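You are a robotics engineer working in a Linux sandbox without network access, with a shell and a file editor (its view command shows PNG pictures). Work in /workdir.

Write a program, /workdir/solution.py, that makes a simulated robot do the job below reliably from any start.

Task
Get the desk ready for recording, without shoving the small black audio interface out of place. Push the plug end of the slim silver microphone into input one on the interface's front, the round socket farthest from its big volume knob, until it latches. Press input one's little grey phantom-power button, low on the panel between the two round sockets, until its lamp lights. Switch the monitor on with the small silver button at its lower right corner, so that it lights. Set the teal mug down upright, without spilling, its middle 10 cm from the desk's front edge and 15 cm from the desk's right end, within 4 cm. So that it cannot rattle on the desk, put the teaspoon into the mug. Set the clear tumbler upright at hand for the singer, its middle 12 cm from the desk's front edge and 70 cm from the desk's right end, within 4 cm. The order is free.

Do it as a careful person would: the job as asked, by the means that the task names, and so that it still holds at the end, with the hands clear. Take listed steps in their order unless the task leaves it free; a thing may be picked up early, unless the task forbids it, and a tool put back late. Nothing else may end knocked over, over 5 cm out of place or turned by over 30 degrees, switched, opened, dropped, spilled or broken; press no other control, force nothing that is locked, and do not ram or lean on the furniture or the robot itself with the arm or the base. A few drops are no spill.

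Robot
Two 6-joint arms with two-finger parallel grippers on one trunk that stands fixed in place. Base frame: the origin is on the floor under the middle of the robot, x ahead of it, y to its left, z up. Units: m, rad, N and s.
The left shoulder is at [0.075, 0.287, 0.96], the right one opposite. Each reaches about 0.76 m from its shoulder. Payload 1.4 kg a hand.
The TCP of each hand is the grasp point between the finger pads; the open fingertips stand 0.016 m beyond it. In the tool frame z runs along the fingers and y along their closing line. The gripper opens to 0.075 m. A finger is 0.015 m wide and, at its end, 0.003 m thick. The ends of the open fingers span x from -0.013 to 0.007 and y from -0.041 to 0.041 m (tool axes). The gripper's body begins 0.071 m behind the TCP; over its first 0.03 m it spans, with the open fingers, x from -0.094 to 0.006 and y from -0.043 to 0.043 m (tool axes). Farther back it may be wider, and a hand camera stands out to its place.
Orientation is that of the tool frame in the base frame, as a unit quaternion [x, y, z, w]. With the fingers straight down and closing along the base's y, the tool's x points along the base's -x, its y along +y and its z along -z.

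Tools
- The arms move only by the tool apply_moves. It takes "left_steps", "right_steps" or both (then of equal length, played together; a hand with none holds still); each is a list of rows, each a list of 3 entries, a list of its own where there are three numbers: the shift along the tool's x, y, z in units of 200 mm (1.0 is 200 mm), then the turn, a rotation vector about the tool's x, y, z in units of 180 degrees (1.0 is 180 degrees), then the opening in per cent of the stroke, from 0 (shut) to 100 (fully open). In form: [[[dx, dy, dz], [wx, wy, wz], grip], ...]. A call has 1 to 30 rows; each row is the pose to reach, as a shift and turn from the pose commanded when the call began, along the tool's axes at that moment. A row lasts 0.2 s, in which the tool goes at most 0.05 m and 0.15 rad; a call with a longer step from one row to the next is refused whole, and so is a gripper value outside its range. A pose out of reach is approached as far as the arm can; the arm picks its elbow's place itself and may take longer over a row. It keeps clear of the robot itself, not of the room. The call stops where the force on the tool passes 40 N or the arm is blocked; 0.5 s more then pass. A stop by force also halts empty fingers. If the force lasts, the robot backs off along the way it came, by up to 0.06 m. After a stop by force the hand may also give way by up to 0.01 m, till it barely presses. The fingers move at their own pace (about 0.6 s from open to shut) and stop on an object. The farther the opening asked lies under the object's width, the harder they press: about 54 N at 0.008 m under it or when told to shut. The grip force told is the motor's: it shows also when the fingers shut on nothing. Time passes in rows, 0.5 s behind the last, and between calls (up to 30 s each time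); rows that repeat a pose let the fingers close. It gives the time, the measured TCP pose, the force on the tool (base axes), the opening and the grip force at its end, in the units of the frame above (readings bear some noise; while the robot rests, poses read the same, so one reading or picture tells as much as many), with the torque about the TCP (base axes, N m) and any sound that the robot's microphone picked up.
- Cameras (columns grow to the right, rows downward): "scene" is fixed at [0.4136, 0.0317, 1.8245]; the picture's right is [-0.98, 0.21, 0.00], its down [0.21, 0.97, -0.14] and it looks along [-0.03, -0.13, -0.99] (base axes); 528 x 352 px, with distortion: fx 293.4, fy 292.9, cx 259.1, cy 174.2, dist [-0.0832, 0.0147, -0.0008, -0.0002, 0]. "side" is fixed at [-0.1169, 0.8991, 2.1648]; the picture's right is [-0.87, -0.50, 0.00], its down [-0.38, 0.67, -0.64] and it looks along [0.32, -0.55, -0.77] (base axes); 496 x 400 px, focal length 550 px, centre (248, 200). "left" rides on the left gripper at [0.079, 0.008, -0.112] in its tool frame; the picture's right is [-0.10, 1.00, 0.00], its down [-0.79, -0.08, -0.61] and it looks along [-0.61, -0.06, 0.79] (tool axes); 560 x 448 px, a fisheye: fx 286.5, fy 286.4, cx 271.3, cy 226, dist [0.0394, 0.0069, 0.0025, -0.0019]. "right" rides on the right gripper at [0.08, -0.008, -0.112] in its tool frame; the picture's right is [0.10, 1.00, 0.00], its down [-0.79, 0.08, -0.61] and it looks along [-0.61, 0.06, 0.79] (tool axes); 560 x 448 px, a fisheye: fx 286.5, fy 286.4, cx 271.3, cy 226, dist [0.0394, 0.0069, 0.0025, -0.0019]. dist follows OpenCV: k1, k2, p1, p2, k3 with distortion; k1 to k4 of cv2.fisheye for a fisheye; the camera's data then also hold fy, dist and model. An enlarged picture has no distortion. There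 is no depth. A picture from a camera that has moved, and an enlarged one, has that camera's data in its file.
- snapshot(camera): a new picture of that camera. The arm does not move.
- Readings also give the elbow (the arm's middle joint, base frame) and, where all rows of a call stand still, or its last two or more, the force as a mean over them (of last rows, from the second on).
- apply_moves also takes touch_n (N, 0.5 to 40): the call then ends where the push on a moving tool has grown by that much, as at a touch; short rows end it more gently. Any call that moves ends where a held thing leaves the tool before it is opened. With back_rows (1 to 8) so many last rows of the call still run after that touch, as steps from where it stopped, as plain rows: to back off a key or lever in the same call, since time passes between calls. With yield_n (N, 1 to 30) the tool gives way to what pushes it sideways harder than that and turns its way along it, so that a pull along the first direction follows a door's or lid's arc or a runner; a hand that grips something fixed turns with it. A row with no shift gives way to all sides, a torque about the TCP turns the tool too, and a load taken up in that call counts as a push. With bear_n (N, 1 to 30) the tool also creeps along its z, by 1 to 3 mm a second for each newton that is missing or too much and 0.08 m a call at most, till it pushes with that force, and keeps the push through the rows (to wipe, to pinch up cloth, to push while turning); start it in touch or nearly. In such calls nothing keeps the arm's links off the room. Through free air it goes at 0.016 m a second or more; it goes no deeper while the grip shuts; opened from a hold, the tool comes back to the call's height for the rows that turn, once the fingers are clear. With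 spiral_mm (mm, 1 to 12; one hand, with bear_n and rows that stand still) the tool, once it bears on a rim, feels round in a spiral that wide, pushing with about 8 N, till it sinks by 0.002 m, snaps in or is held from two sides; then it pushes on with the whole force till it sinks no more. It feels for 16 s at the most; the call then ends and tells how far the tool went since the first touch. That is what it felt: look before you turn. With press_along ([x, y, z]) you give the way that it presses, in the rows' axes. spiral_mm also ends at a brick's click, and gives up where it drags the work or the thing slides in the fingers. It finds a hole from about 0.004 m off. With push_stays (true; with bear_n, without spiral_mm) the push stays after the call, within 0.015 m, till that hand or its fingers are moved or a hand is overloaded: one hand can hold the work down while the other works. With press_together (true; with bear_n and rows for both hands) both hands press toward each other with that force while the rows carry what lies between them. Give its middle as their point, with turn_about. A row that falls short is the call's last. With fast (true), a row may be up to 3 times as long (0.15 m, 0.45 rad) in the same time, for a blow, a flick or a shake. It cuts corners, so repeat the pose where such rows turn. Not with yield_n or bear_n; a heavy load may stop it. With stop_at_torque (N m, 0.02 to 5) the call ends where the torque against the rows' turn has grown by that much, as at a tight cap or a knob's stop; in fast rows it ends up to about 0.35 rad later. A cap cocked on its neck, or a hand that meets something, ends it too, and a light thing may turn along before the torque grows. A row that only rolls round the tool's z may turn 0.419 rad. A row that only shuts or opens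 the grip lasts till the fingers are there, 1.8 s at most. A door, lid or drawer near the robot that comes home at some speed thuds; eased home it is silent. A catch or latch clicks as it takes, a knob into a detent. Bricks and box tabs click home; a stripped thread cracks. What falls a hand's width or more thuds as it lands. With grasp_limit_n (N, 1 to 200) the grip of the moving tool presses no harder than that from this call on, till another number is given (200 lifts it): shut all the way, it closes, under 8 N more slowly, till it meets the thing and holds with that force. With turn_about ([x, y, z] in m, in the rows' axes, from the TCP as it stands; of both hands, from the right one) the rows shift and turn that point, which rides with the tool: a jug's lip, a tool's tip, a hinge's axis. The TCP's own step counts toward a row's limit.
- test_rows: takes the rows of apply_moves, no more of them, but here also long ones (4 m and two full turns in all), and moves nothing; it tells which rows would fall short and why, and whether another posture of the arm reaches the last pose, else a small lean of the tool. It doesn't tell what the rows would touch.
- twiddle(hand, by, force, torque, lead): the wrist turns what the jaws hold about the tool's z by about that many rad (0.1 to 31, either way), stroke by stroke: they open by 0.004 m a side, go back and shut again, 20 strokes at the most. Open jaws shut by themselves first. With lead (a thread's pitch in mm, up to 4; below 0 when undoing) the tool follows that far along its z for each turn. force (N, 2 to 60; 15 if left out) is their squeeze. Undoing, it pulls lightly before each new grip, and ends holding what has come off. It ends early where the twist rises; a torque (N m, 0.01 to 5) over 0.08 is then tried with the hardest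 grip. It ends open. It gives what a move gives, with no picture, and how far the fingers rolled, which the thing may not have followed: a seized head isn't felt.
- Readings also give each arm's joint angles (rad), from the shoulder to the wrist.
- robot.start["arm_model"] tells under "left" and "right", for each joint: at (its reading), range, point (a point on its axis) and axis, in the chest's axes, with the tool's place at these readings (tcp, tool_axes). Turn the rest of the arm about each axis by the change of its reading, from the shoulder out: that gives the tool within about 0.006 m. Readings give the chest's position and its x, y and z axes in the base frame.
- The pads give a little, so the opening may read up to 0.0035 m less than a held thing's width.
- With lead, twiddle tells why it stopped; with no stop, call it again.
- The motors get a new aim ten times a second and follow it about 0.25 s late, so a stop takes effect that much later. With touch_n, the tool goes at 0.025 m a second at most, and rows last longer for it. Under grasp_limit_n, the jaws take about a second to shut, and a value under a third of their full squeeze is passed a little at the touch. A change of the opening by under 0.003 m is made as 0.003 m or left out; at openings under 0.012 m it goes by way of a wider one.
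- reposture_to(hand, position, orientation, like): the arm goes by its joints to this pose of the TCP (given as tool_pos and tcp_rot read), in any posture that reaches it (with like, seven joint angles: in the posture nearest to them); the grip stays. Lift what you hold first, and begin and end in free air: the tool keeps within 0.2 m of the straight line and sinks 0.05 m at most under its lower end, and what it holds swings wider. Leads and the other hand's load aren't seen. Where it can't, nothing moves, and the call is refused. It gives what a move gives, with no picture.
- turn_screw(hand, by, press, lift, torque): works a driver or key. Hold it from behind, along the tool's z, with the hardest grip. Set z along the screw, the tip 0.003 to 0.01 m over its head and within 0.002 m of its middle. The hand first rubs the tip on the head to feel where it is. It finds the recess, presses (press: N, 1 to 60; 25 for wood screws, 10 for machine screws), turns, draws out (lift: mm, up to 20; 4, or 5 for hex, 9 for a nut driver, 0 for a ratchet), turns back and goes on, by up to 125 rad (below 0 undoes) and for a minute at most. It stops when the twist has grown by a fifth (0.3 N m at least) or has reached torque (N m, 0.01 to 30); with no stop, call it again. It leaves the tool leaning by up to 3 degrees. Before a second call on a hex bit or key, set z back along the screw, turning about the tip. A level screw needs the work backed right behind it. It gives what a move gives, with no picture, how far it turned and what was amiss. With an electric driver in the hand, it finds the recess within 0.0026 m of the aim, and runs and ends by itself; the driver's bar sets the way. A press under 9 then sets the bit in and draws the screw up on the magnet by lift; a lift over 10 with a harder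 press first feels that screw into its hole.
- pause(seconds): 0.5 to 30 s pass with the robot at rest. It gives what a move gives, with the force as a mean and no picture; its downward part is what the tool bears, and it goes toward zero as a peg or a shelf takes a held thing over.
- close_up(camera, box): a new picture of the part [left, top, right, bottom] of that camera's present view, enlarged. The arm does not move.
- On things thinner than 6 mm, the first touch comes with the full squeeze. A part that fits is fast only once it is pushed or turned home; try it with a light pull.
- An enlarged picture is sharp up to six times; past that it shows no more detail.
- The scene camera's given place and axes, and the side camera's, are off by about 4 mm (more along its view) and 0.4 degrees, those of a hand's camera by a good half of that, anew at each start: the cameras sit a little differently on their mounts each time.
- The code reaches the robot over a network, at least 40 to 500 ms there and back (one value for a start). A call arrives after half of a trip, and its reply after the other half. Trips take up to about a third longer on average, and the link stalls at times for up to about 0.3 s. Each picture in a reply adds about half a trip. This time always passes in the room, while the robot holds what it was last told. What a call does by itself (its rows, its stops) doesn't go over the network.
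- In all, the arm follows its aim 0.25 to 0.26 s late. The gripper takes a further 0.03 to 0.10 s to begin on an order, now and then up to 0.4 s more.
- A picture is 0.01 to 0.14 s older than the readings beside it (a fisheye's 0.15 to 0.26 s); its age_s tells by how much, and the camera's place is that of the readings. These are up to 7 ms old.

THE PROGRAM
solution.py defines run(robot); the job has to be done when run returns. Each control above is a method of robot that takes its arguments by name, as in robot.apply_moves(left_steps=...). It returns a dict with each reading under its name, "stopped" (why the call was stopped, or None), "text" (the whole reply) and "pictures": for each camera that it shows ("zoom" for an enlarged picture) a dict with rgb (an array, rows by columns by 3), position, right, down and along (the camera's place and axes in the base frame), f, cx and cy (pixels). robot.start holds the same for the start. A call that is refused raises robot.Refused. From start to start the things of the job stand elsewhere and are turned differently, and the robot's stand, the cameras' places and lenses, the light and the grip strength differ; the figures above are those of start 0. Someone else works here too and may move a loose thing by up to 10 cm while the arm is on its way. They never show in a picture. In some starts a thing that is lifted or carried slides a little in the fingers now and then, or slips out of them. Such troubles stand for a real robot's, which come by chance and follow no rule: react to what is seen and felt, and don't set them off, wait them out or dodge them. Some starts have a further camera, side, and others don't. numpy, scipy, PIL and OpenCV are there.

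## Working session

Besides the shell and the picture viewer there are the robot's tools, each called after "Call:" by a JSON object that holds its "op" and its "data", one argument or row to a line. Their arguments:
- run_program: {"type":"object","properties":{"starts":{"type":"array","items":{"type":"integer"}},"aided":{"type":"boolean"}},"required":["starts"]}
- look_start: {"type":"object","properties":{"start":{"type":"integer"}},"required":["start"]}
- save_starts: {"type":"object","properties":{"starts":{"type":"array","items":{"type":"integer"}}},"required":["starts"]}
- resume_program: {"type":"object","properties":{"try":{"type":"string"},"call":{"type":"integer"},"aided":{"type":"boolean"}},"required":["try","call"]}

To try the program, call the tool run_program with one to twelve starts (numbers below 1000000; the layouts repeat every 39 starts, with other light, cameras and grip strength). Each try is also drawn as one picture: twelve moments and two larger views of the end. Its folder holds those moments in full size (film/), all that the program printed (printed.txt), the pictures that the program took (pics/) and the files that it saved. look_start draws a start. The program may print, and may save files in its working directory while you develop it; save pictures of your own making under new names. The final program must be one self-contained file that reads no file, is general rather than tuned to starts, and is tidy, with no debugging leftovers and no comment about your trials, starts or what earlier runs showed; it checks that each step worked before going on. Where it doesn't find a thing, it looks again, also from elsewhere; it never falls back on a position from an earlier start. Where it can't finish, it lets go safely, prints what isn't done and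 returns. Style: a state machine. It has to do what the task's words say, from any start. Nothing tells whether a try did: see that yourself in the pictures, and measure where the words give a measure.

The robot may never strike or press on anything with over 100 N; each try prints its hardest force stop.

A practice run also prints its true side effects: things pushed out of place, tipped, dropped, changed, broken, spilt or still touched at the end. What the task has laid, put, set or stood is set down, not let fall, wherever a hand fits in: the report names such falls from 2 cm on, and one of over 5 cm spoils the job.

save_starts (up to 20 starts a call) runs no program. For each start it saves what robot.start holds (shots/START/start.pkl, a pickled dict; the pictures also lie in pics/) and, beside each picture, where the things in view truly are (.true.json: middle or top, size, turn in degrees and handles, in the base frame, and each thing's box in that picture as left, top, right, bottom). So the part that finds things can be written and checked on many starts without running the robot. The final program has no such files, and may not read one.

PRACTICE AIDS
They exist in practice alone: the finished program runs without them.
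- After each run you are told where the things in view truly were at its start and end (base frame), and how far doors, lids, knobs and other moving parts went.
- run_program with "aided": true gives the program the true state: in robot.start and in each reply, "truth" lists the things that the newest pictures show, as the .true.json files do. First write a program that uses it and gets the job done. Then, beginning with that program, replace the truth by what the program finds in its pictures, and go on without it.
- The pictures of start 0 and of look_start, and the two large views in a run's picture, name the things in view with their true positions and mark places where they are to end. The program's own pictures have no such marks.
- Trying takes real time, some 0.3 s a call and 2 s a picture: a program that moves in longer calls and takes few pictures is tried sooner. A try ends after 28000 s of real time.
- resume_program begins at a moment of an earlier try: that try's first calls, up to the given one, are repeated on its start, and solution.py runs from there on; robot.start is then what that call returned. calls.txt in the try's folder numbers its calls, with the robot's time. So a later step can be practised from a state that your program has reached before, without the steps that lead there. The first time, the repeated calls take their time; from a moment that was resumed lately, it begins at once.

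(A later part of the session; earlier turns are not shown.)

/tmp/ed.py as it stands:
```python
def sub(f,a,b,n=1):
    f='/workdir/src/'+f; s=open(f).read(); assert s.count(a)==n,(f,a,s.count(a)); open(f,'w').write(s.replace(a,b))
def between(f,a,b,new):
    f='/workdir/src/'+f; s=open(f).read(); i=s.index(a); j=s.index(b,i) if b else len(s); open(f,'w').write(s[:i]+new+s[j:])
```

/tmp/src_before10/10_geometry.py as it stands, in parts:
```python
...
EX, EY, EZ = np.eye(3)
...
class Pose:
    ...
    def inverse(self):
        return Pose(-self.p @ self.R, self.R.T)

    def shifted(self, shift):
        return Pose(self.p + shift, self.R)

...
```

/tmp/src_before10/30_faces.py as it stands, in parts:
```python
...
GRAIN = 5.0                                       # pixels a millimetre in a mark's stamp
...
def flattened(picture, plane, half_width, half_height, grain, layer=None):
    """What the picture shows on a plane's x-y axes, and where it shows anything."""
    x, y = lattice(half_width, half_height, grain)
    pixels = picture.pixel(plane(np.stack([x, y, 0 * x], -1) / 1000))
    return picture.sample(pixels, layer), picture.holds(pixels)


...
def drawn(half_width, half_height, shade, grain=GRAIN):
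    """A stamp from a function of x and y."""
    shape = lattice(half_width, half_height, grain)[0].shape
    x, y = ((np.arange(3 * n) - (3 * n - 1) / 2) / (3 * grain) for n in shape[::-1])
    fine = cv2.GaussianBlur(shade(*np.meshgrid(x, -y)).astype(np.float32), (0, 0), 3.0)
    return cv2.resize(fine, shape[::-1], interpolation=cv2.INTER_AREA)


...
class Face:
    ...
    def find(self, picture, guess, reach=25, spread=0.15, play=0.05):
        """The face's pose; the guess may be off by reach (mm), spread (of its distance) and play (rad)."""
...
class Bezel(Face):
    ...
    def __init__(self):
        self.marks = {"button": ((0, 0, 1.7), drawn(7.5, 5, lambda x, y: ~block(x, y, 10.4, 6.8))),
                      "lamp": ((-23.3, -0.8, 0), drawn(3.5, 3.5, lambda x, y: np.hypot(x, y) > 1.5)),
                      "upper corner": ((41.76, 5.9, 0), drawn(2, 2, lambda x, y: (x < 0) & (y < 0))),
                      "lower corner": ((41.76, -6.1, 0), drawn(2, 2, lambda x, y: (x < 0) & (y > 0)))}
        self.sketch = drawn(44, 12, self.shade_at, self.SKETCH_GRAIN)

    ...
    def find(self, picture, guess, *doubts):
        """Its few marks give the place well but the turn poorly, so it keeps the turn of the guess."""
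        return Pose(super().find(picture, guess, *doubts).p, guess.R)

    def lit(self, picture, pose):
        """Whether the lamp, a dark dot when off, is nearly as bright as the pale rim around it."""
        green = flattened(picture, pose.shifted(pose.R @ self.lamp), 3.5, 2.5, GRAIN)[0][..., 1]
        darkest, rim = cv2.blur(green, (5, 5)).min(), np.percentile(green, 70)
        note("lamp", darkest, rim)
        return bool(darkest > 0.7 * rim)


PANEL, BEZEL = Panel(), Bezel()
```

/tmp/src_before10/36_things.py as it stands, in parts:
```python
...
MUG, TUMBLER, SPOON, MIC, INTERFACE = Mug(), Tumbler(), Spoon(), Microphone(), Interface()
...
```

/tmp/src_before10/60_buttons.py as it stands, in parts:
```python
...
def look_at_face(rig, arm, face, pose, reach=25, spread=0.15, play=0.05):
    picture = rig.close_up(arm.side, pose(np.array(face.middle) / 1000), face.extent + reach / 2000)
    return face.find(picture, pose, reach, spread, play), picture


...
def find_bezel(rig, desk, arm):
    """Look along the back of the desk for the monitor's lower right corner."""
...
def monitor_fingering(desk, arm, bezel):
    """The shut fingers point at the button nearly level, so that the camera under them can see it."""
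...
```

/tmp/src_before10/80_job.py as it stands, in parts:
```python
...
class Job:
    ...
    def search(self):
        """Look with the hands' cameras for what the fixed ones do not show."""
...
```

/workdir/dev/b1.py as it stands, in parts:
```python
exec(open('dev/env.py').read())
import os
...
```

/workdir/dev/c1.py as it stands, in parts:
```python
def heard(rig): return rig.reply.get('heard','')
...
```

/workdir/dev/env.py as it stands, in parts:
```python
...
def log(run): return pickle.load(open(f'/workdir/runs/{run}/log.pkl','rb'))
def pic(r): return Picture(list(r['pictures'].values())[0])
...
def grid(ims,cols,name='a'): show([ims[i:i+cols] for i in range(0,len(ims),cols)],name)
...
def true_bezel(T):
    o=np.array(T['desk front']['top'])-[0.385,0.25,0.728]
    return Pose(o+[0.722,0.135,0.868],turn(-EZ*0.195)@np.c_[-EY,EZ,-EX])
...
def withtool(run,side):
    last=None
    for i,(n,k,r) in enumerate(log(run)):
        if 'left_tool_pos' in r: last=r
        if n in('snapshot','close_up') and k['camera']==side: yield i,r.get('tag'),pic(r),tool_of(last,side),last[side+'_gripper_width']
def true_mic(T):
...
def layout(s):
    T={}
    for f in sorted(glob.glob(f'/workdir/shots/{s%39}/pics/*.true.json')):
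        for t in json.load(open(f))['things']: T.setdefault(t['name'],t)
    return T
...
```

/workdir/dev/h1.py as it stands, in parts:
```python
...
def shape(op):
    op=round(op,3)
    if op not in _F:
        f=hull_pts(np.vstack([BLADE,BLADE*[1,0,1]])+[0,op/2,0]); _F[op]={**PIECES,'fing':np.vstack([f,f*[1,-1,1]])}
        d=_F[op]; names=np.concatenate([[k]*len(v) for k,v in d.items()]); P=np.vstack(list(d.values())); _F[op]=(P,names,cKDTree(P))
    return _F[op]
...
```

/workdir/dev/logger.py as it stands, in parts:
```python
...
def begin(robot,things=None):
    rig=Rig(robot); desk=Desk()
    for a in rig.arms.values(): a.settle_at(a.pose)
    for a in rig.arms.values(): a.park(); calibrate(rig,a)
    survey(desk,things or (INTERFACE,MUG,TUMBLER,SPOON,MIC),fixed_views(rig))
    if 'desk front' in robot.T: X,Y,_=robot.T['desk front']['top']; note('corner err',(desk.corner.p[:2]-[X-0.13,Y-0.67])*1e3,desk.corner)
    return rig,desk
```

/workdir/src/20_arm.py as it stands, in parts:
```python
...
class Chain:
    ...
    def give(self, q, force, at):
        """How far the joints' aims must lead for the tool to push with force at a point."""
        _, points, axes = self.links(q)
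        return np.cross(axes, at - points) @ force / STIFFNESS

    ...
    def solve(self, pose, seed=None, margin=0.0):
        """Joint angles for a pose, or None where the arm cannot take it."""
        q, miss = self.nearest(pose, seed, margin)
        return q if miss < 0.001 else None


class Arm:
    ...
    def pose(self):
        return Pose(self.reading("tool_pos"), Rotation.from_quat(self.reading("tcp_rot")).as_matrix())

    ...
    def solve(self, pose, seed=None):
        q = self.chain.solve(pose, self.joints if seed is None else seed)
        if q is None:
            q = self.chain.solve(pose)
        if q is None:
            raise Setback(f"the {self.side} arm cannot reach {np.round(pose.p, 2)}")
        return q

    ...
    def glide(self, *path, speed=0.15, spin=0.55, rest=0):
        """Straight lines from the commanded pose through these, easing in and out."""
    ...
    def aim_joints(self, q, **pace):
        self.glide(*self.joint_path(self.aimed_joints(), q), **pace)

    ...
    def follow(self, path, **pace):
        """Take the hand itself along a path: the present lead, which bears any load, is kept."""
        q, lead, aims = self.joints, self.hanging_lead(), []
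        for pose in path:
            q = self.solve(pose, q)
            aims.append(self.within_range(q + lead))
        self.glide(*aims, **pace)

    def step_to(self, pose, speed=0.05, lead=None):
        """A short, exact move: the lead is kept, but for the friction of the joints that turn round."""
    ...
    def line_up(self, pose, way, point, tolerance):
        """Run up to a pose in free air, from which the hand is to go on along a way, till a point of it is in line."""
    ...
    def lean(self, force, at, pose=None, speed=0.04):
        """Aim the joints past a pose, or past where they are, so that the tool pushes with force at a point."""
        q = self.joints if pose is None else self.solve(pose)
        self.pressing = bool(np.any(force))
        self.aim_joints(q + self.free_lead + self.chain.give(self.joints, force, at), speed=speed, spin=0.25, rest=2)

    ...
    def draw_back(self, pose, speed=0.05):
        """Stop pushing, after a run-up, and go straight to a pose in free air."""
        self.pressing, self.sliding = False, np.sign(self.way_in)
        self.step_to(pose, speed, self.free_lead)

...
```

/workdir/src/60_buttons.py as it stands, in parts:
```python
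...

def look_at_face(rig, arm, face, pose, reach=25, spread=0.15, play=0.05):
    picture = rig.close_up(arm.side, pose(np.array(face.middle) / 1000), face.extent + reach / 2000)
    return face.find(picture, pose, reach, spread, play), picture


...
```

View /workdir/view/a.png

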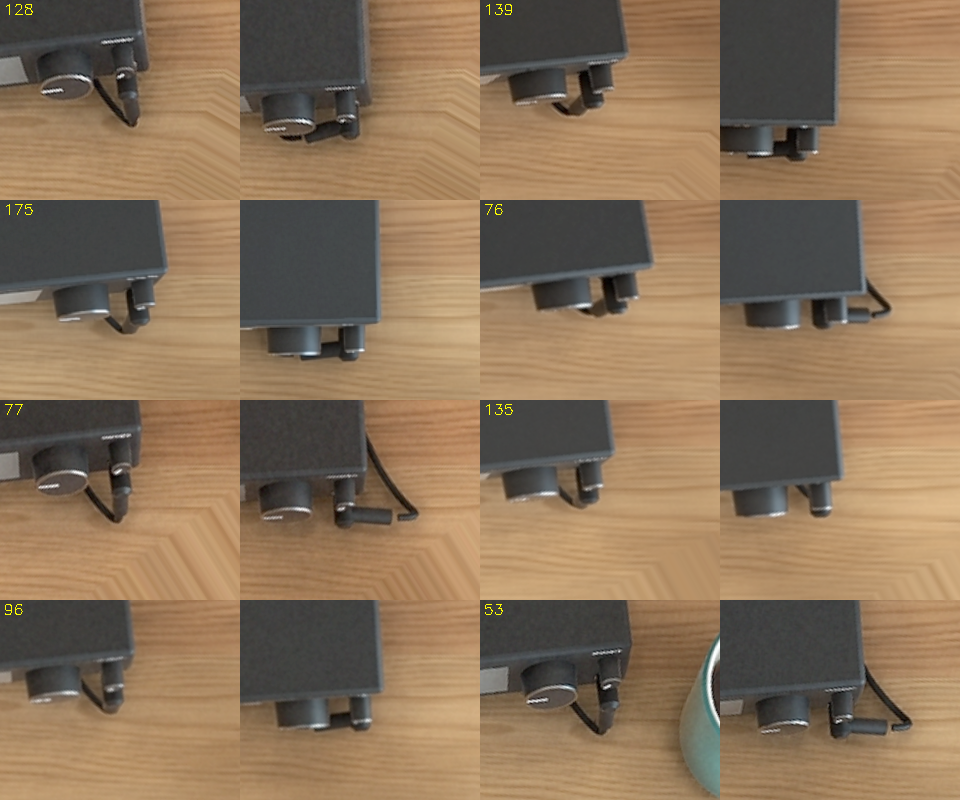

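```bash
cd /workdir; cat > /tmp/t16.py <<'E'
exec(open('dev/env.py').read())
ims=[]
for run in sys.argv[1:]:
    L=log(run); N=open(f'runs/{run}/notes.txt').read()
    for m in re.finditer(r'#(\d+) t\d+ lamp (\S+) (\S+)',N):
        i=int(m[1])
        while L[i][0]!='close_up': i-=1
        p=pic(L[i][2]); h,w=p.rgb.shape[:2]; im=cv2.resize(p.rgb[h//2-h//5:h//2+h//5],(240,int(240*0.4*h/w)),interpolation=cv2.INTER_AREA).copy(); cv2.putText(im,f'{m[1]} {m[2]}',(3,14),0,0.45,(255,255,0)); ims.append(im)
grid(ims[:16],4)
E
python3 /tmp/t16.py 050_start72
```

```text
(no output)
```

View /workdir/view/a.png

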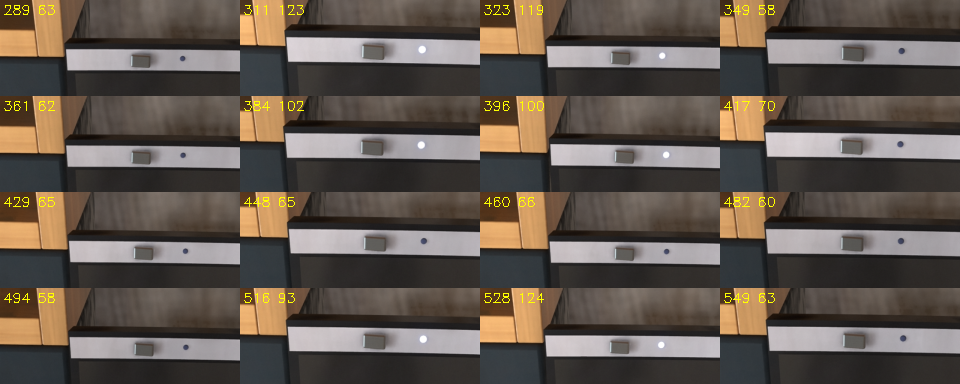

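```bash
cd /workdir; cat > /tmp/t17.py <<'E'
import re,glob,os,sys
for d in sorted(glob.glob('/workdir/runs/0*')):
    if not os.path.exists(d+'/notes.txt') or os.path.basename(d)[:3] not in sys.argv[1].split(','): continue
    N=open(d+'/notes.txt').read()
    for blk in re.split(r'#\d+ t\d+ == ',N):
        if not blk.startswith(sys.argv[2]) or ' press ' not in blk: continue
        o=[]; c=0
        for l in blk.splitlines():
            if '!' in l and 'click' in l:
                c=l.count('click')
                if 'push' not in l: o.append('OUT'+'c'*c); c=0
            m=re.search(r' press (\S+) \[(.*?)\]',l)
            if m: v=[float(x) for x in m[2].split()]; o.append(f"{m[1]}:{v[2]:.1f}"+'c'*c); c=0; xy=v[:2]
            m=re.search(r' lamp (\d+) (\d+)',l)
            if m: o.append('ON' if int(m[1])/int(m[2])>0.5 else 'off')
        print(os.path.basename(d)[1:].replace('_start',' '),' '.join(o),f'({xy[0]:.1f},{xy[1]:.1f})')
E
python3 /tmp/t17.py 037,041,045,046,050 switch_monitor_on
```

```text
37 45 off OUTc 0:-0.4 off (-0.2,-0.1)
37 45 off OUTc 0:-0.7 ON (-0.6,0.2)
37 46 off OUTc 0:-0.8 ON (0.2,0.7)
37 47 off 0:-1.2 OUTc 1:-2.1 ON (0.6,1.2)
37 49 off OUTc 0:-0.4 ON (-1.1,-0.2)
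37 51 off OUTc 0:-1.4 ON (0.3,1.8)
37 52 off OUTc 0:-0.1 ON (-0.4,0.2)
41 53 off 0:-0.8c 1:-1.2 2:-1.6 ON (0.5,-1.0)
41 54 off 0:-1.1c 1:-1.5 2:-1.5 ON (-0.3,1.4)
41 55 off 0:-0.4c 1:-0.9 2:-0.9 off (-0.5,-0.2)
41 55 off 0:-0.7c 1:-0.8 2:-0.9 ON (-0.9,0.6)
41 56 off 0:-1.2c 1:-1.4 2:-1.6 (0.5,0.8)
41 57 off 0:0.2c 1:-0.2 2:-0.3 ON (-0.3,-1.0)
41 59 off 0:-0.6c 1:-0.6 2:-0.9 ON (-1.0,-1.2)
41 60 off 0:-0.6c 1:-0.8 2:-0.9 off (-0.8,1.0)
41 60 off 0:-0.3c 1:-0.5 2:-0.7 (-0.8,-1.1)
41 61 off 0:-0.2 1:-0.6c 2:-1.1 3:-1.4 ON (1.1,-0.2)
41 62 off 0:-0.1c 1:-0.3 2:-0.4 off (-0.3,0.2)
41 62 off 0:0.2c 1:-0.3 2:-0.5 ON (0.5,-0.5)
41 63 off 0:-0.3c 1:-0.5 2:-0.6 ON (-0.4,0.8)
41 64 off 0:-0.2c 1:-0.3 2:-0.5 ON (-0.5,0.5)
46 100 off 0:-0.0c 1:-0.2 2:-0.6 ON (-0.4,0.1)
46 136 off 0:-1.6c 1:-1.5 2:-1.2 ON (0.3,0.1)
46 65 off 0:-0.9c 1:-1.3 2:-1.4 ON (0.0,0.4)
46 66 off 0:0.4 1:-0.8c 2:-1.0 3:-1.5 ON (-0.7,0.9)
46 67 off 0:-0.6c 1:-1.2 2:-1.2 ON (-0.4,0.6)
46 68 off 0:-0.4c 1:-0.8 2:-1.1 ON (0.5,1.1)
46 69 off 0:-0.4 1:-1.4c 2:-1.5 3:-1.9 off (0.5,0.8)
46 69 off 0:-0.9 1:-1.4c 2:-1.6 3:-2.1 ON (0.7,0.2)
46 70 off 0:-0.2c 1:-0.5 2:-0.6 ON (-1.7,-0.6)
46 71 off 0:0.2c 1:0.0 2:-0.0 ON (-0.3,1.0)
46 89 off 0:-1.8c 1:-1.7 2:-1.6 ON (-1.0,-0.2)
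46 92 off 0:-1.2c 1:-1.6 2:-1.7 ON (0.6,1.9)
46 96 off 0:1.0c 1:0.8 2:0.5 ON (-0.1,-1.2)
50 128 off 0:-1.9c 1:-1.9 2:-2.2 ON (-1.0,-1.3)
50 135 off 0:0.1c 1:0.1 2:-0.2 ON (-0.5,-0.5)
50 139 off 0:-0.5c 1:-1.0 2:-1.1 ON (0.2,-0.1)
50 175 off 0:-1.1 1:-1.3 2:-1.0 3:-1.3 4:-1.2 6:-1.7 ON (-0.5,1.3)
50 72 off 0:-1.7c 1:-2.0 2:-2.0 ON (0.3,-0.2)
50 72 ON 0:-2.4 1:-2.5 2:-2.8 3:-3.5 4:-3.9ccc 5:-4.3c 6:-4.8 off (1.1,4.4)
50 72 off 0:-0.8 1:-1.6c 2:-1.7 3:-1.8 ON (0.5,1.2)
50 72 ON 0:-0.6 1:-1.6 2:-1.9 3:-3.1 4:-3.3 6:-4.3 off (1.2,8.3)
50 72 off 0:-0.3 1:-1.5c 2:-1.6 3:-1.7 off (1.4,1.4)
50 72 off 0:0.0 1:-0.3 2:-0.6 3:-1.1 4:-1.4c 5:-2.4cc 6:-2.4 off (0.1,2.6)
50 72 off 0:-1.0 1:-1.2 2:-1.8 3:-1.8 4:-2.1c 5:-2.8c 6:-2.8 ON (2.0,2.4)
50 72 ON 0:-1.4 1:-2.1 2:-2.3 3:-2.5 4:-3.1 6:-4.4cc 7:-4.6 8:-4.7 off (0.4,6.2)
50 73 off 0:-0.4c 1:-0.9 2:-0.9 OUTc ON (-0.6,-0.1)
50 74 off 0:-0.9c 1:-1.0 2:-1.2 off (-1.5,1.8)
50 74 off 0:-0.4c 1:-0.5 2:-0.9 ON (-0.5,-0.0)
50 75 off 0:-0.3c 1:-0.6 2:-0.7 ON (0.2,0.4)
50 76 off 0:-1.1 1:-2.0c 2:-1.9 3:-2.2 ON (0.0,1.0)
50 77 off 0:-1.0c 1:-1.0 2:-1.3 ON (0.6,1.3)
50 78 off 0:-0.1c 1:-0.3 2:-0.4 ON (-1.0,-0.4)
50 87 off 0:-1.0c 1:-1.2 2:-1.4 ON (0.2,1.4)
```

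```bash
cd /workdir; sed -n 1,151p src/30_faces.py
```

```text
# ---------------------------------------------------------------- flat faces with controls
# A face's axes: x to the right, y up, z out of it. Its marks are given in millimetres.

GRAIN = 5.0                                       # pixels a millimetre in a mark's stamp


def lattice(half_width, half_height, grain):
    """Millimetre coordinates of a patch's pixels, top row first."""
    x, y = (np.arange(-round(h * grain), round(h * grain) + 1) / grain for h in (half_width, half_height))
    return np.meshgrid(x, -y)


def flattened(picture, plane, half_width, half_height, grain, layer=None):
    """What the picture shows on a plane's x-y axes, and where it shows anything."""
    x, y = lattice(half_width, half_height, grain)
    pixels = picture.pixel(plane(np.stack([x, y, 0 * x], -1) / 1000))
    return picture.sample(pixels, layer), picture.holds(pixels)


def best_match(image, stamp):
    """Score of a stamp's best place in an image, and that place (right, up) from the middle."""
    scores = cv2.matchTemplate(image, stamp, cv2.TM_CCOEFF_NORMED)
    _, score, _, (col, row) = cv2.minMaxLoc(scores)
    if not (0 < row < scores.shape[0] - 1 and 0 < col < scores.shape[1] - 1):
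        return 0.0, np.zeros(2)
    across, down = scores[row, col - 1:col + 2], scores[row - 1:row + 2, col]
    fine = [0.5 * (s[0] - s[2]) / min(s[0] - 2 * s[1] + s[2], -1e-6) for s in (across, down)]
    return score, (np.array([col, row]) + fine - (np.array(scores.shape[::-1]) - 1) / 2) * [1, -1]


def lettering(text, width, height):
    ink = cv2.putText(np.zeros((90, 500), np.uint8), text, (10, 60), cv2.FONT_HERSHEY_SIMPLEX, 1.5, 255, 7)
    left, top, w, h = cv2.boundingRect(ink)
    x, y = lattice(width / 2 + 1, height / 2 + 1, GRAIN)
    cols, rows = left + (w - 1) * (0.5 + x / width), top + (h - 1) * (0.5 - y / height)
    soft = cv2.GaussianBlur(ink.astype(np.float32) / 255, (0, 0), 3.0)
    return cv2.remap(soft, cols.astype(np.float32), rows.astype(np.float32), cv2.INTER_LINEAR)


def drawn(half_width, half_height, shade, grain=GRAIN):
    """A stamp from a function of x and y."""
    shape = lattice(half_width, half_height, grain)[0].shape
    x, y = ((np.arange(3 * n) - (3 * n - 1) / 2) / (3 * grain) for n in shape[::-1])
    fine = cv2.GaussianBlur(shade(*np.meshgrid(x, -y)).astype(np.float32), (0, 0), 3.0)
    return cv2.resize(fine, shape[::-1], interpolation=cv2.INTER_AREA)


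def block(x, y, width, height):
    return (np.abs(x) < width / 2) & (np.abs(y) < height / 2)


class Face:
    """Finds a flat face by its marks. Subclasses give name, marks, enough (of them), middle, sketch and ink."""

    SKETCH_GRAIN = 1.5

    def roughly(self, picture, guess, reach, scales):
        """Slide, spin and scale the face's sketch over the picture; the likeliest poses, best first."""
        grain, middle = self.SKETCH_GRAIN, np.array(self.middle) / 1000
        half = np.array(self.sketch.shape[::-1]) / 2 / grain + reach
        flat, seen = flattened(picture, guess.shifted(guess.R @ middle), *half, grain)
        ink = cv2.GaussianBlur(self.ink(flat).astype(np.float32) * seen, (0, 0), 1.2)
        ink += 4 * (np.indices(ink.shape).sum(0) % 2)          # keeps blank parts from matching anything
        centre, trials = (np.array(ink.shape[::-1]) - 1) / 2, []
        for spin in range(-9, 10, 3):
            for scale in scales:
                warp = cv2.getRotationMatrix2D(tuple(centre), -spin, 1 / scale)
                score, place = best_match(cv2.warpAffine(ink, warp, ink.shape[::-1], borderMode=cv2.BORDER_REFLECT), self.sketch)
                trials.append((score, np.radians(spin), scale, *place))
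        for _, spin, scale, right, up in sorted(trials, reverse=True)[:6]:
            R = guess.R @ turn(EZ * spin)
            apparent = guess(middle) + R @ [right, up, 0] * scale / grain / 1000
            yield Pose(picture.pose.p + (apparent - picture.pose.p) / scale - R @ middle, R)

    def sightings(self, picture, pose, reach):
        """The marks that the picture shows near where they should be, with their pixels."""
        grey = np.sqrt(picture.rgb.min(2).astype(np.float32))
        found = {}
        for name, (place, stamp) in self.marks.items():
            plane = Pose(pose(np.array(place) / 1000), pose.R)
            half = (np.array(stamp.shape[::-1]) - 1) / 2 / GRAIN + reach
            patch, seen = flattened(picture, plane, *half, GRAIN, grey)
            score, offset = best_match(patch, stamp)
            if score > 0.62 and seen.mean() > 0.9 and patch.std() > 0.4:
                found[name] = picture.pixel(plane(np.r_[offset / GRAIN / 1000, 0]))
        return found

    def exactly(self, picture, pose, axes, play):
        """Refine a pose that is good to a few millimetres; None if the marks do not bear it out."""
        for reach in (4.0, 2.0, 1.2):
            found = self.sightings(picture, pose, reach)
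            if len(found) < self.enough:
                return None
            places = np.array([self.marks[name][0] for name in found]) / 1000
            pixels = np.array(list(found.values()))
            per_mm = picture.focal[0] / np.linalg.norm(pose.p - picture.pose.p) / 1000

            def misses(change):
                moved = pose.nudged(change)
                off = (picture.pixel(moved(places)) - pixels) / max(0.1 * per_mm, 0.3)
                return np.r_[(off / (1 + off ** 2) ** 0.25).ravel(), turn_of(moved.R @ axes.T) / play]

            change = least_squares(misses, np.zeros(6), x_scale=[1e-3] * 3 + [0.02] * 3).x
            good = np.linalg.norm(misses(change)[:-3].reshape(-1, 2), axis=1) < 2
            pose = pose.nudged(change)
        return pose if good.sum() >= self.enough and np.ptp(places[good, 0]) > 0.03 else None

    def find(self, picture, guess, reach=25, spread=0.15, play=0.05):
        """The face's pose; the guess may be off by reach (mm), spread (of its distance) and play (rad)."""
        scales = np.exp(np.linspace(-spread, spread, 2 * int(np.ceil(spread / 0.07)) + 1))
        for rough in self.roughly(picture, guess, reach, scales):
            pose = self.exactly(picture, rough, guess.R, play)
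            if pose is not None:
                return pose
        raise Setback(f"{self.name} is not in sight")


class Panel(Face):
    """The interface's front. The origin is the middle of socket one."""

    name = "the interface's panel"
    middle, extent, enough = (40, 0, 0), 0.055, 4
    button = np.array([0.0210, -0.0093, 0.0024])
    rim = np.array([0.0, 0.0, 0.0011])

    def __init__(self):
        self.marks = {"maker": ((83.78, -13.73, 0), lettering("Ampelvo", 18.0, 4.0)),
                      "mix": ((82.83, -4.28, 0), lettering("MIX", 6.6, 2.6))}
        for number, a in ((1, 0.0), (2, 43.0)):
            self.marks.update({
                f"mic {number}": ((a - 7.44, -16.32, 0), lettering("MIC", 7.1, 2.7)),
                f"line {number}": ((a + 4.86, -16.35, 0), lettering(f"LINE {number}", 11.2, 2.7)),
                f"volts {number}": ((a + 19.72, -16.39, 0), lettering("48V", 6.7, 2.7)),
                f"gain {number}": ((a + 19.83, 17.03, 0), lettering("GAIN", 8.0, 2.6)),
                f"button {number}": ((a + 21.04, -9.33, 2.4), drawn(5.5, 4, lambda x, y: block(x, y, 8, 5))),
                f"tab {number}": ((a + 0.08, 16.28, 5.7), drawn(6, 5, lambda x, y: block(x, y, 8.6, 7))),
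                f"socket {number}": ((a, 3.0, 1.1), drawn(10, 7, lambda x, y: np.hypot(x, y + 3) > 8.8))})
        self.sketch = drawn(60, 21, self.print_at, self.SKETCH_GRAIN)

    def print_at(self, x, y):
        flat = [(place, np.array(stamp.shape[::-1]) / GRAIN - 2.5) for place, stamp in self.marks.values()
                if place[2] == 0 or place[2] == 1000 * self.button[2]]
        return sum(block(x + self.middle[0] - place[0], y - place[1], *size) for place, size in flat)

    @staticmethod
    def ink(flat):
        return cv2.morphologyEx(flat.min(2), cv2.MORPH_TOPHAT, np.ones((11, 11), np.uint8))
```

```bash
cd /workdir; cat > /tmp/e.py <<'E'
exec(open('/tmp/ed.py').read())
between('30_faces.py','    def lit(self, picture, pose):','PANEL, BEZEL =','''    def lit(self, picture, pose):
        """Whether the lamp is lit. When off, it is a dot much darker than the rim on both sides of it."""
        green = flattened(picture, pose.shifted(pose.R @ self.lamp), 6.0, 3.0, GRAIN)[0][..., 1]
        green, step = cv2.blur(green, (5, 5)).astype(float), round(3 * GRAIN)
        darker = np.minimum(green[:, :-2 * step], green[:, 2 * step:]) - green[:, step:-step]
        note("lamp", darker.max(), np.percentile(green, 70))
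        return bool(darker.max() < 0.3 * np.percentile(green, 70))


''')
E
python3 /tmp/e.py; cat > /tmp/t18.py <<'E'
exec(open('dev/env.py').read())
import os
out=[]; fails=[]
def note(*a):
    if a[0]=='lamp': out.append(round(a[1]/a[2],2))
for d in sorted(glob.glob('runs/04[16]_*')+glob.glob('runs/050_*')):
    run=os.path.basename(d); L=log(run); B=true_bezel(layout(int(run[9:])))
    for i,(n,k,r) in enumerate(L):
        if n=='close_up' and r['by'][2:4]==['look_at_face','switch_monitor_on']:
            p=pic(r)
            try: BEZEL.lit(p,BEZEL.find(p,B,35,0.2))
            except Setback: fails.append((run,i))
print(sorted(map(float,out))); print(fails)
E
python3 /tmp/t18.py
```

```text
[0.04, 0.05, 0.05, 0.05, 0.06, 0.06, 0.06, 0.06, 0.06, 0.06, 0.06, 0.07, 0.07, 0.07, 0.07, 0.07, 0.07, 0.07, 0.07, 0.07, 0.07, 0.08, 0.08, 0.08, 0.08, 0.08, 0.08, 0.08, 0.08, 0.08, 0.08, 0.08, 0.08, 0.09, 0.09, 0.09, 0.09, 0.09, 0.09, 0.09, 0.58, 0.59, 0.59, 0.59, 0.59, 0.6, 0.6, 0.6, 0.6, 0.6, 0.6, 0.61, 0.61, 0.61, 0.61, 0.61, 0.61, 0.61, 0.61, 0.61, 0.62, 0.62, 0.62, 0.62, 0.62, 0.62, 0.62, 0.62, 0.62, 0.62, 0.62, 0.62, 0.62, 0.63, 0.63, 0.63, 0.63, 0.63, 0.63, 0.63, 0.63, 0.63, 0.63, 0.63, 0.63, 0.63, 0.63, 0.63, 0.63, 0.64, 0.64, 0.64, 0.64, 0.64, 0.64, 0.64, 0.64, 0.64, 0.64, 0.65, 0.65, 0.66]
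[('041_start56', 224), ('041_start60', 297)]
```

```bash
cd /workdir; cat > /tmp/e.py <<'E'
exec(open('/tmp/ed.py').read())
sub('30_faces.py','''                      "upper corner"''','''                      "lit lamp": ((-23.3, -0.8, 0), drawn(3.5, 3.5, lambda x, y: np.hypot(x, y) < 1.5)),
                      "upper corner"''')
E
python3 /tmp/e.py; python3 /tmp/t18.py | tail -1; cat > dev/m2.py <<'E'
def main(robot):
    rig,desk=begin(robot,(INTERFACE,)); arm=rig.left; arm.opening=0.0
    bezel=find_bezel(rig,desk,arm); f=monitor_fingering(desk,arm,bezel)
    arm.follow([f.at(bezel,0.065)],speed=0.12,rest=2)
    bezel,picture=look_at_face(rig,arm,BEZEL,bezel,35,0.2); lit=BEZEL.lit(picture,bezel); inward=-bezel.R[:,2]
    arm.step_to(f.at(bezel,0.04)); bezel=look_at_face(rig,arm,BEZEL,bezel,12,0.07)[0]
    arm.line_up(f.at(bezel,0.028),inward,f.tip,0.002); bezel=look_at_face(rig,arm,BEZEL,bezel,10,0.07)[0]
    for k in range(36):
        arm.line_up(f.at(bezel,0.028),inward,f.tip,0.0015); rig.heard=''; s=k%3
        if s==0:
            for force in (0,1,2): arm.lean(force*inward,arm.pose(f.tip),f.at(bezel,-0.0012),speed=0.02)
        else:
            q=arm.solve(f.at(bezel,-0.0012)); arm.pressing=True
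            arm.aim_joints(q+arm.free_lead+arm.chain.give(q,3*inward,f.at(bezel,0)(f.tip)),speed=(0.02,0.05)[s-1],spin=0.5,rest=1)
        at=(bezel.inverse()(arm.pose(f.tip))-BEZEL.button)*1e3; T=robot.T.get('monitor power button',{})
        arm.draw_back(f.at(bezel,0.043))
        try: bezel,picture=look_at_face(rig,arm,BEZEL,bezel,12,0.07)
        except Setback: note('lost'); bezel,picture=look_at_face(rig,arm,BEZEL,bezel,30,0.2)
        now=BEZEL.lit(picture,bezel); note('trial',s,'ok' if now!=lit else 'MISS',rig.heard.count('click'),at); lit=now
    arm.glide(arm.aim.shifted(0.07*bezel.R[:,2]+0.03*EZ))
E
tools/mk.sh dev/m2.py
```

```text
[]
```

Call:
{"op": "run_program", "data": {
  "starts": [55,62,69,72],
  "aided": true
}}

```text
start 55: the program ran to its end; ended at 607 s after 343 calls; force stops 0; side effects: none; picture: runs/052_start55/film.png
truly, at the start (base frame, m): audio interface middle [0.555, -0.107, 0.761], turned -84.0 degrees; mug middle [0.452, -0.349, 0.775], turned -132.0 degrees; desk front top [0.385, 0.2, 0.728], turned -90.0 degrees; teaspoon middle [0.331, -0.072, 0.735], turned 115.0 degrees; tumbler middle [0.491, 0.185, 0.774], turned -94.0 degrees; condenser microphone middle [0.332, 0.15, 0.738], turned -90.0 degrees; monitor mix knob middle [0.487, -0.109, 0.78], turned to 135.0 degrees (shut 0.0, open 270.0); input two gain knob middle [0.484, -0.09, 0.781], turned to 0.0 degrees (shut 0.0, open 270.0); input one gain knob middle [0.48, -0.047, 0.78], turned to 0.0 degrees (shut 0.0, open 270.0); main volume knob middle [0.492, -0.179, 0.776], turned to 45.0 degrees (shut 0.0, open 270.0); headphone volume knob middle [0.497, -0.208, 0.783], turned to 0.0 degrees (shut 0.0, open 270.0); headphone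 plug middle [0.502, -0.208, 0.755], turned -84.0 degrees; memory card middle [0.546, 0.132, 0.729], turned -78.0 degrees; right speaker power switch middle [0.72, -0.183, 1.109], turned to -11.0 degrees (shut -11.0, open 11.0); enter key middle [0.584, 0.19, 0.736], slid to -0.0 (shut 0.0, open 0.002); keypad point key middle [0.584, 0.208, 0.736], slid to -0.0 (shut 0.0, open 0.002)
truly, at the end (base frame, m): audio interface middle [0.555, -0.107, 0.761], turned -84.0 degrees; monitor power button middle [0.723, 0.084, 0.868], slid to -0.0 (shut 0.0, open 0.002); mug middle [0.452, -0.349, 0.775], turned -132.0 degrees; desk front top [0.385, 0.2, 0.728], turned -90.0 degrees; teaspoon middle [0.331, -0.072, 0.735], turned 115.0 degrees; tumbler middle [0.483, 0.186, 0.774], turned -106.0 degrees; usb stick middle [0.629, 0.128, 0.732], turned -105.0 degrees; memory card middle [0.546, 0.132, 0.729], turned -78.0 degrees; keypad equals key middle [0.603, 0.191, 0.738], slid to -0.0 (shut 0.0, open 0.002); keypad plus key middle [0.622, 0.191, 0.739], slid to -0.0 (shut 0.0, open 0.002); keypad minus key middle [0.64, 0.192, 0.741], slid to -0.0 (shut 0.0, open 0.002); clear key middle [0.659, 0.192, 0.742], slid to -0.0 (shut 0.0, open 0.002); keypad three key middle [0.603, 0.208, 0.738], slid to -0.0 (shut 0.0, open 0.002); keypad six key middle [0.621, 0.209, 0.739], slid to -0.0 (shut 0.0, open 0.002); keypad nine key middle [0.64, 0.209, 0.741], slid to -0.0 (shut 0.0, open 0.002); sleep key middle [0.677, 0.192, 0.744], slid to -0.0 (shut 0.0, open 0.002)
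truly, parts that move: monitor mix knob turns from 0 (shut) to 270 (open) degrees: 135 at the start, 135 to 135 on the way, 135 at the end; input two gain knob turns from 0 (shut) to 270 (open) degrees: 0 at the start, 0 to 0 on the way, 0 at the end; input one gain knob turns from 0 (shut) to 270 (open) degrees: 0 at the start, 0 to 0 on the way, 0 at the end; main volume knob turns from 0 (shut) to 270 (open) degrees: 45 at the start, 45 to 45 on the way, 45 at the end; headphone volume knob turns from 0 (shut) to 270 (open) degrees: 0 at the start, 0 to 0 on the way, 0 at the end; right speaker power switch turns from -11 (shut) to 11 (open) degrees: -11 at the start, -11 to -11 on the way, -11 at the end; enter key slides from 0 (shut) to 2 (open) mm: -0 at the start, -0 to -0 on the way, -0 at the end; keypad point key slides from 0 (shut) to 2 (open) mm: -0 at the start, -0 to -0 on the way, -0 at the end

start 62: the program ran to its end; ended at 595 s after 329 calls; force stops 0; side effects: none; picture: runs/052_start62/film.png
truly, at the start (base frame, m): audio interface middle [0.605, -0.057, 0.761], turned -84.0 degrees; mug middle [0.53, -0.272, 0.775], turned -103.0 degrees; desk front top [0.435, 0.25, 0.728], turned -90.0 degrees; teaspoon middle [0.405, -0.236, 0.735], turned -45.0 degrees; tumbler middle [0.521, 0.187, 0.774], turned -2.0 degrees; condenser microphone middle [0.382, 0.2, 0.738], turned -90.0 degrees; headphone volume knob middle [0.547, -0.158, 0.783], turned to 0.0 degrees (shut 0.0, open 270.0); main volume knob middle [0.542, -0.129, 0.776], turned to 45.0 degrees (shut 0.0, open 270.0); monitor mix knob middle [0.537, -0.059, 0.78], turned to 135.0 degrees (shut 0.0, open 270.0); headphone plug middle [0.552, -0.158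, 0.755], turned -84.0 degrees; input two gain knob middle [0.534, -0.04, 0.781], turned to 0.0 degrees (shut 0.0, open 270.0); input one gain knob middle [0.53, 0.003, 0.78], turned to 0.0 degrees (shut 0.0, open 270.0); memory card middle [0.596, 0.182, 0.729], turned -78.0 degrees; enter key middle [0.634, 0.24, 0.736], slid to -0.0 (shut 0.0, open 0.002)
truly, at the end (base frame, m): audio interface middle [0.605, -0.057, 0.761], turned -84.0 degrees; monitor power button middle [0.776, 0.134, 0.868], slid to -0.0 (shut 0.0, open 0.002); mug middle [0.53, -0.272, 0.775], turned -103.0 degrees; desk front top [0.435, 0.25, 0.728], turned -90.0 degrees; teaspoon middle [0.405, -0.236, 0.735], turned -45.0 degrees; tumbler middle [0.515, 0.181, 0.774], turned 10.0 degrees; usb stick middle [0.679, 0.178, 0.732], turned -105.0 degrees; memory card middle [0.596, 0.182, 0.729], turned -78.0 degrees; keypad equals key middle [0.653, 0.241, 0.738], slid to -0.0 (shut 0.0, open 0.002); keypad plus key middle [0.672, 0.241, 0.739], slid to -0.0 (shut 0.0, open 0.002); keypad minus key middle [0.69, 0.242, 0.741], slid to -0.0 (shut 0.0, open 0.002); clear key middle [0.709, 0.242, 0.742], slid to -0.0 (shut 0.0, open 0.002); keypad six key middle [0.671, 0.259, 0.739], slid to -0.0 (shut 0.0, open 0.002); keypad nine key middle [0.69, 0.259, 0.741], slid to -0.0 (shut 0.0, open 0.002); sleep key middle [0.727, 0.242, 0.744], slid to -0.0 (shut 0.0, open 0.002); keypad star key middle [0.708, 0.26, 0.742], slid to -0.0 (shut 0.0, open 0.002)
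truly, parts that move: headphone volume knob turns from 0 (shut) to 270 (open) degrees: 0 at the start, 0 to 0 on the way, 0 at the end; main volume knob turns from 0 (shut) to 270 (open) degrees: 45 at the start, 45 to 45 on the way, 45 at the end; monitor mix knob turns from 0 (shut) to 270 (open) degrees: 135 at the start, 135 to 135 on the way, 135 at the end; input two gain knob turns from 0 (shut) to 270 (open) degrees: 0 at the start, 0 to 0 on the way, 0 at the end; input one gain knob turns from 0 (shut) to 270 (open) degrees: 0 at the start, 0 to 0 on the way, 0 at the end; enter key slides from 0 (shut) to 2 (open) mm: -0 at the start, -0 to -0 on the way, -0 at the end; monitor power button slides from 0 (shut) to 2 (open) mm: -0 at the start, -0 to 1.5 on the way, -0 at the end; input one release tab turns from 0 (shut) to 30 (open) degrees: -0 at the start, -0 to -0 on the way, -0 at the end

start 69: the program ran to its end; ended at 574 s after 331 calls; force stops 0; side effects: none; picture: runs/052_start69/film.png
truly, at the start (base frame, m): audio interface middle [0.555, -0.007, 0.761], turned -84.0 degrees; mug middle [0.449, -0.194, 0.775], turned -37.0 degrees; desk front top [0.385, 0.3, 0.728], turned -90.0 degrees; teaspoon middle [0.348, -0.033, 0.735], turned -120.0 degrees; tumbler middle [0.429, 0.323, 0.774], turned 171.0 degrees; condenser microphone middle [0.332, 0.25, 0.738], turned -90.0 degrees; headphone volume knob middle [0.497, -0.108, 0.783], turned to 0.0 degrees (shut 0.0, open 270.0); main volume knob middle [0.492, -0.079, 0.776], turned to 45.0 degrees (shut 0.0, open 270.0); monitor mix knob middle [0.487, -0.009, 0.78], turned to 135.0 degrees (shut 0.0, open 270.0); input two gain knob middle [0.484,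 0.01, 0.781], turned to 0.0 degrees (shut 0.0, open 270.0); headphone plug middle [0.502, -0.108, 0.755], turned -84.0 degrees; memory card middle [0.546, 0.232, 0.729], turned -78.0 degrees; enter key middle [0.584, 0.29, 0.736], slid to -0.0 (shut 0.0, open 0.002); keypad point key middle [0.584, 0.308, 0.736], slid to -0.0 (shut 0.0, open 0.002); keypad equals key middle [0.603, 0.291, 0.738], slid to -0.0 (shut 0.0, open 0.002); keypad zero key middle [0.583, 0.334, 0.736], slid to -0.0 (shut 0.0, open 0.002)
truly, at the end (base frame, m): audio interface middle [0.555, -0.007, 0.761], turned -84.0 degrees; monitor power button middle [0.723, 0.184, 0.868], slid to -0.0 (shut 0.0, open 0.002); mug middle [0.449, -0.194, 0.775], turned -37.0 degrees; desk front top [0.385, 0.3, 0.728], turned -90.0 degrees; teaspoon middle [0.348, -0.033, 0.735], turned -120.0 degrees; tumbler middle [0.429, 0.323, 0.774], turned 171.0 degrees; usb stick middle [0.629, 0.228, 0.732], turned -105.0 degrees; memory card middle [0.546, 0.232, 0.729], turned -78.0 degrees; keypad equals key middle [0.603, 0.291, 0.738], slid to -0.0 (shut 0.0, open 0.002); keypad plus key middle [0.622, 0.291, 0.739], slid to -0.0 (shut 0.0, open 0.002); enter key middle [0.584, 0.29, 0.736], slid to -0.0 (shut 0.0, open 0.002); keypad minus key middle [0.64, 0.292, 0.741], slid to -0.0 (shut 0.0, open 0.002); clear key middle [0.659, 0.292, 0.742], slid to -0.0 (shut 0.0, open 0.002); keypad three key middle [0.603, 0.308, 0.738], slid to -0.0 (shut 0.0, open 0.002); keypad six key middle [0.621, 0.309, 0.739], slid to -0.0 (shut 0.0, open 0.002); keypad point key middle [0.584, 0.308, 0.736], slid to -0.0 (shut 0.0, open 0.002)
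truly, parts that move: headphone volume knob turns from 0 (shut) to 270 (open) degrees: 0 at the start, 0 to 0 on the way, 0 at the end; main volume knob turns from 0 (shut) to 270 (open) degrees: 45 at the start, 45 to 45 on the way, 45 at the end; monitor mix knob turns from 0 (shut) to 270 (open) degrees: 135 at the start, 135 to 135 on the way, 135 at the end; input two gain knob turns from 0 (shut) to 270 (open) degrees: 0 at the start, 0 to 0 on the way, 0 at the end; enter key slides from 0 (shut) to 2 (open) mm: -0 at the start, -0 to -0 on the way, -0 at the end; keypad point key slides from 0 (shut) to 2 (open) mm: -0 at the start, -0 to -0 on the way, -0 at the end; keypad equals key slides from 0 (shut) to 2 (open) mm: -0 at the start, -0 to -0 on the way, -0 at the end; keypad zero key slides from 0 (shut) to 2 (open) mm: -0 at the start, -0 to -0 on the way, -0 at the end

start 72: the program ran to its end; ended at 188 s after 102 calls; force stops 1, the hardest at 40 N; side effects: none; picture: runs/052_start72/film.png
truly, at the start (base frame, m): audio interface middle [0.555, -0.007, 0.761], turned -84.0 degrees; mug middle [0.428, -0.191, 0.775], turned -117.0 degrees; desk front top [0.385, 0.3, 0.728], turned -90.0 degrees; teaspoon middle [0.414, 0.007, 0.735], turned 82.0 degrees; tumbler middle [0.441, 0.456, 0.774], turned -131.0 degrees; condenser microphone middle [0.332, 0.25, 0.738], turned -90.0 degrees; monitor mix knob middle [0.487, -0.009, 0.78], turned to 135.0 degrees (shut 0.0, open 270.0); main volume knob middle [0.492, -0.079, 0.776], turned to 45.0 degrees (shut 0.0, open 270.0); headphone volume knob middle [0.497, -0.108, 0.783], turned to 0.0 degrees (shut 0.0, open 270.0); input two gain knob middle [0.484,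 0.01, 0.781], turned to 0.0 degrees (shut 0.0, open 270.0); input one gain knob middle [0.48, 0.053, 0.78], turned to 0.0 degrees (shut 0.0, open 270.0); headphone plug middle [0.502, -0.108, 0.755], turned -84.0 degrees; memory card middle [0.546, 0.232, 0.729], turned -78.0 degrees; enter key middle [0.584, 0.29, 0.736], slid to -0.0 (shut 0.0, open 0.002); keypad point key middle [0.584, 0.308, 0.736], slid to -0.0 (shut 0.0, open 0.002); keypad zero key middle [0.583, 0.334, 0.736], slid to -0.0 (shut 0.0, open 0.002)
truly, at the end (base frame, m): audio interface middle [0.555, -0.007, 0.761], turned -84.0 degrees; monitor power button middle [0.722, 0.185, 0.868], slid to -0.0 (shut 0.0, open 0.002); mug middle [0.428, -0.191, 0.775], turned -117.0 degrees; desk front top [0.385, 0.3, 0.728], turned -90.0 degrees; teaspoon middle [0.414, 0.007, 0.735], turned 82.0 degrees; tumbler middle [0.441, 0.456, 0.774], turned -131.0 degrees; usb stick middle [0.629, 0.228, 0.732], turned -105.0 degrees; sleep key middle [0.677, 0.292, 0.744], slid to -0.0 (shut 0.0, open 0.002); clear key middle [0.659, 0.292, 0.742], slid to -0.0 (shut 0.0, open 0.002); louder key middle [0.677, 0.31, 0.744], slid to -0.0 (shut 0.0, open 0.002); keypad minus key middle [0.64, 0.292, 0.741], slid to -0.0 (shut 0.0, open 0.002); keypad star key middle [0.658, 0.31, 0.742], slid to -0.0 (shut 0.0, open 0.002); keypad plus key middle [0.622, 0.291, 0.739], slid to -0.0 (shut 0.0, open 0.002); keypad nine key middle [0.64, 0.309, 0.741], slid to -0.0 (shut 0.0, open 0.002); quieter key middle [0.677, 0.328, 0.744], slid to -0.0 (shut 0.0, open 0.002); keypad slash key middle [0.658, 0.327, 0.742], slid to -0.0 (shut 0.0, open 0.002)
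truly, parts that move: monitor mix knob turns from 0 (shut) to 270 (open) degrees: 135 at the start, 135 to 135 on the way, 135 at the end; main volume knob turns from 0 (shut) to 270 (open) degrees: 45 at the start, 45 to 45 on the way, 45 at the end; headphone volume knob turns from 0 (shut) to 270 (open) degrees: 0 at the start, 0 to 0 on the way, 0 at the end; input two gain knob turns from 0 (shut) to 270 (open) degrees: 0 at the start, 0 to 0 on the way, 0 at the end; input one gain knob turns from 0 (shut) to 270 (open) degrees: 0 at the start, 0 to 0 on the way, 0 at the end; enter key slides from 0 (shut) to 2 (open) mm: -0 at the start, -0 to -0 on the way, -0 at the end; keypad point key slides from 0 (shut) to 2 (open) mm: -0 at the start, -0 to -0 on the way, -0 at the end; keypad zero key slides from 0 (shut) to 2 (open) mm: -0 at the start, -0 to -0 on the way, -0 at the end
  raise Setback(f"the {self.side} arm stopped early: {reply['stopped'] or 'out of reach'}")
<run_path>.Setback: the left arm stopped early: stopped in row 4 (left hand): the force on the tool passed its limit at 40 N (the readings are from after the stop); the commanded pose is now the measured one
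```

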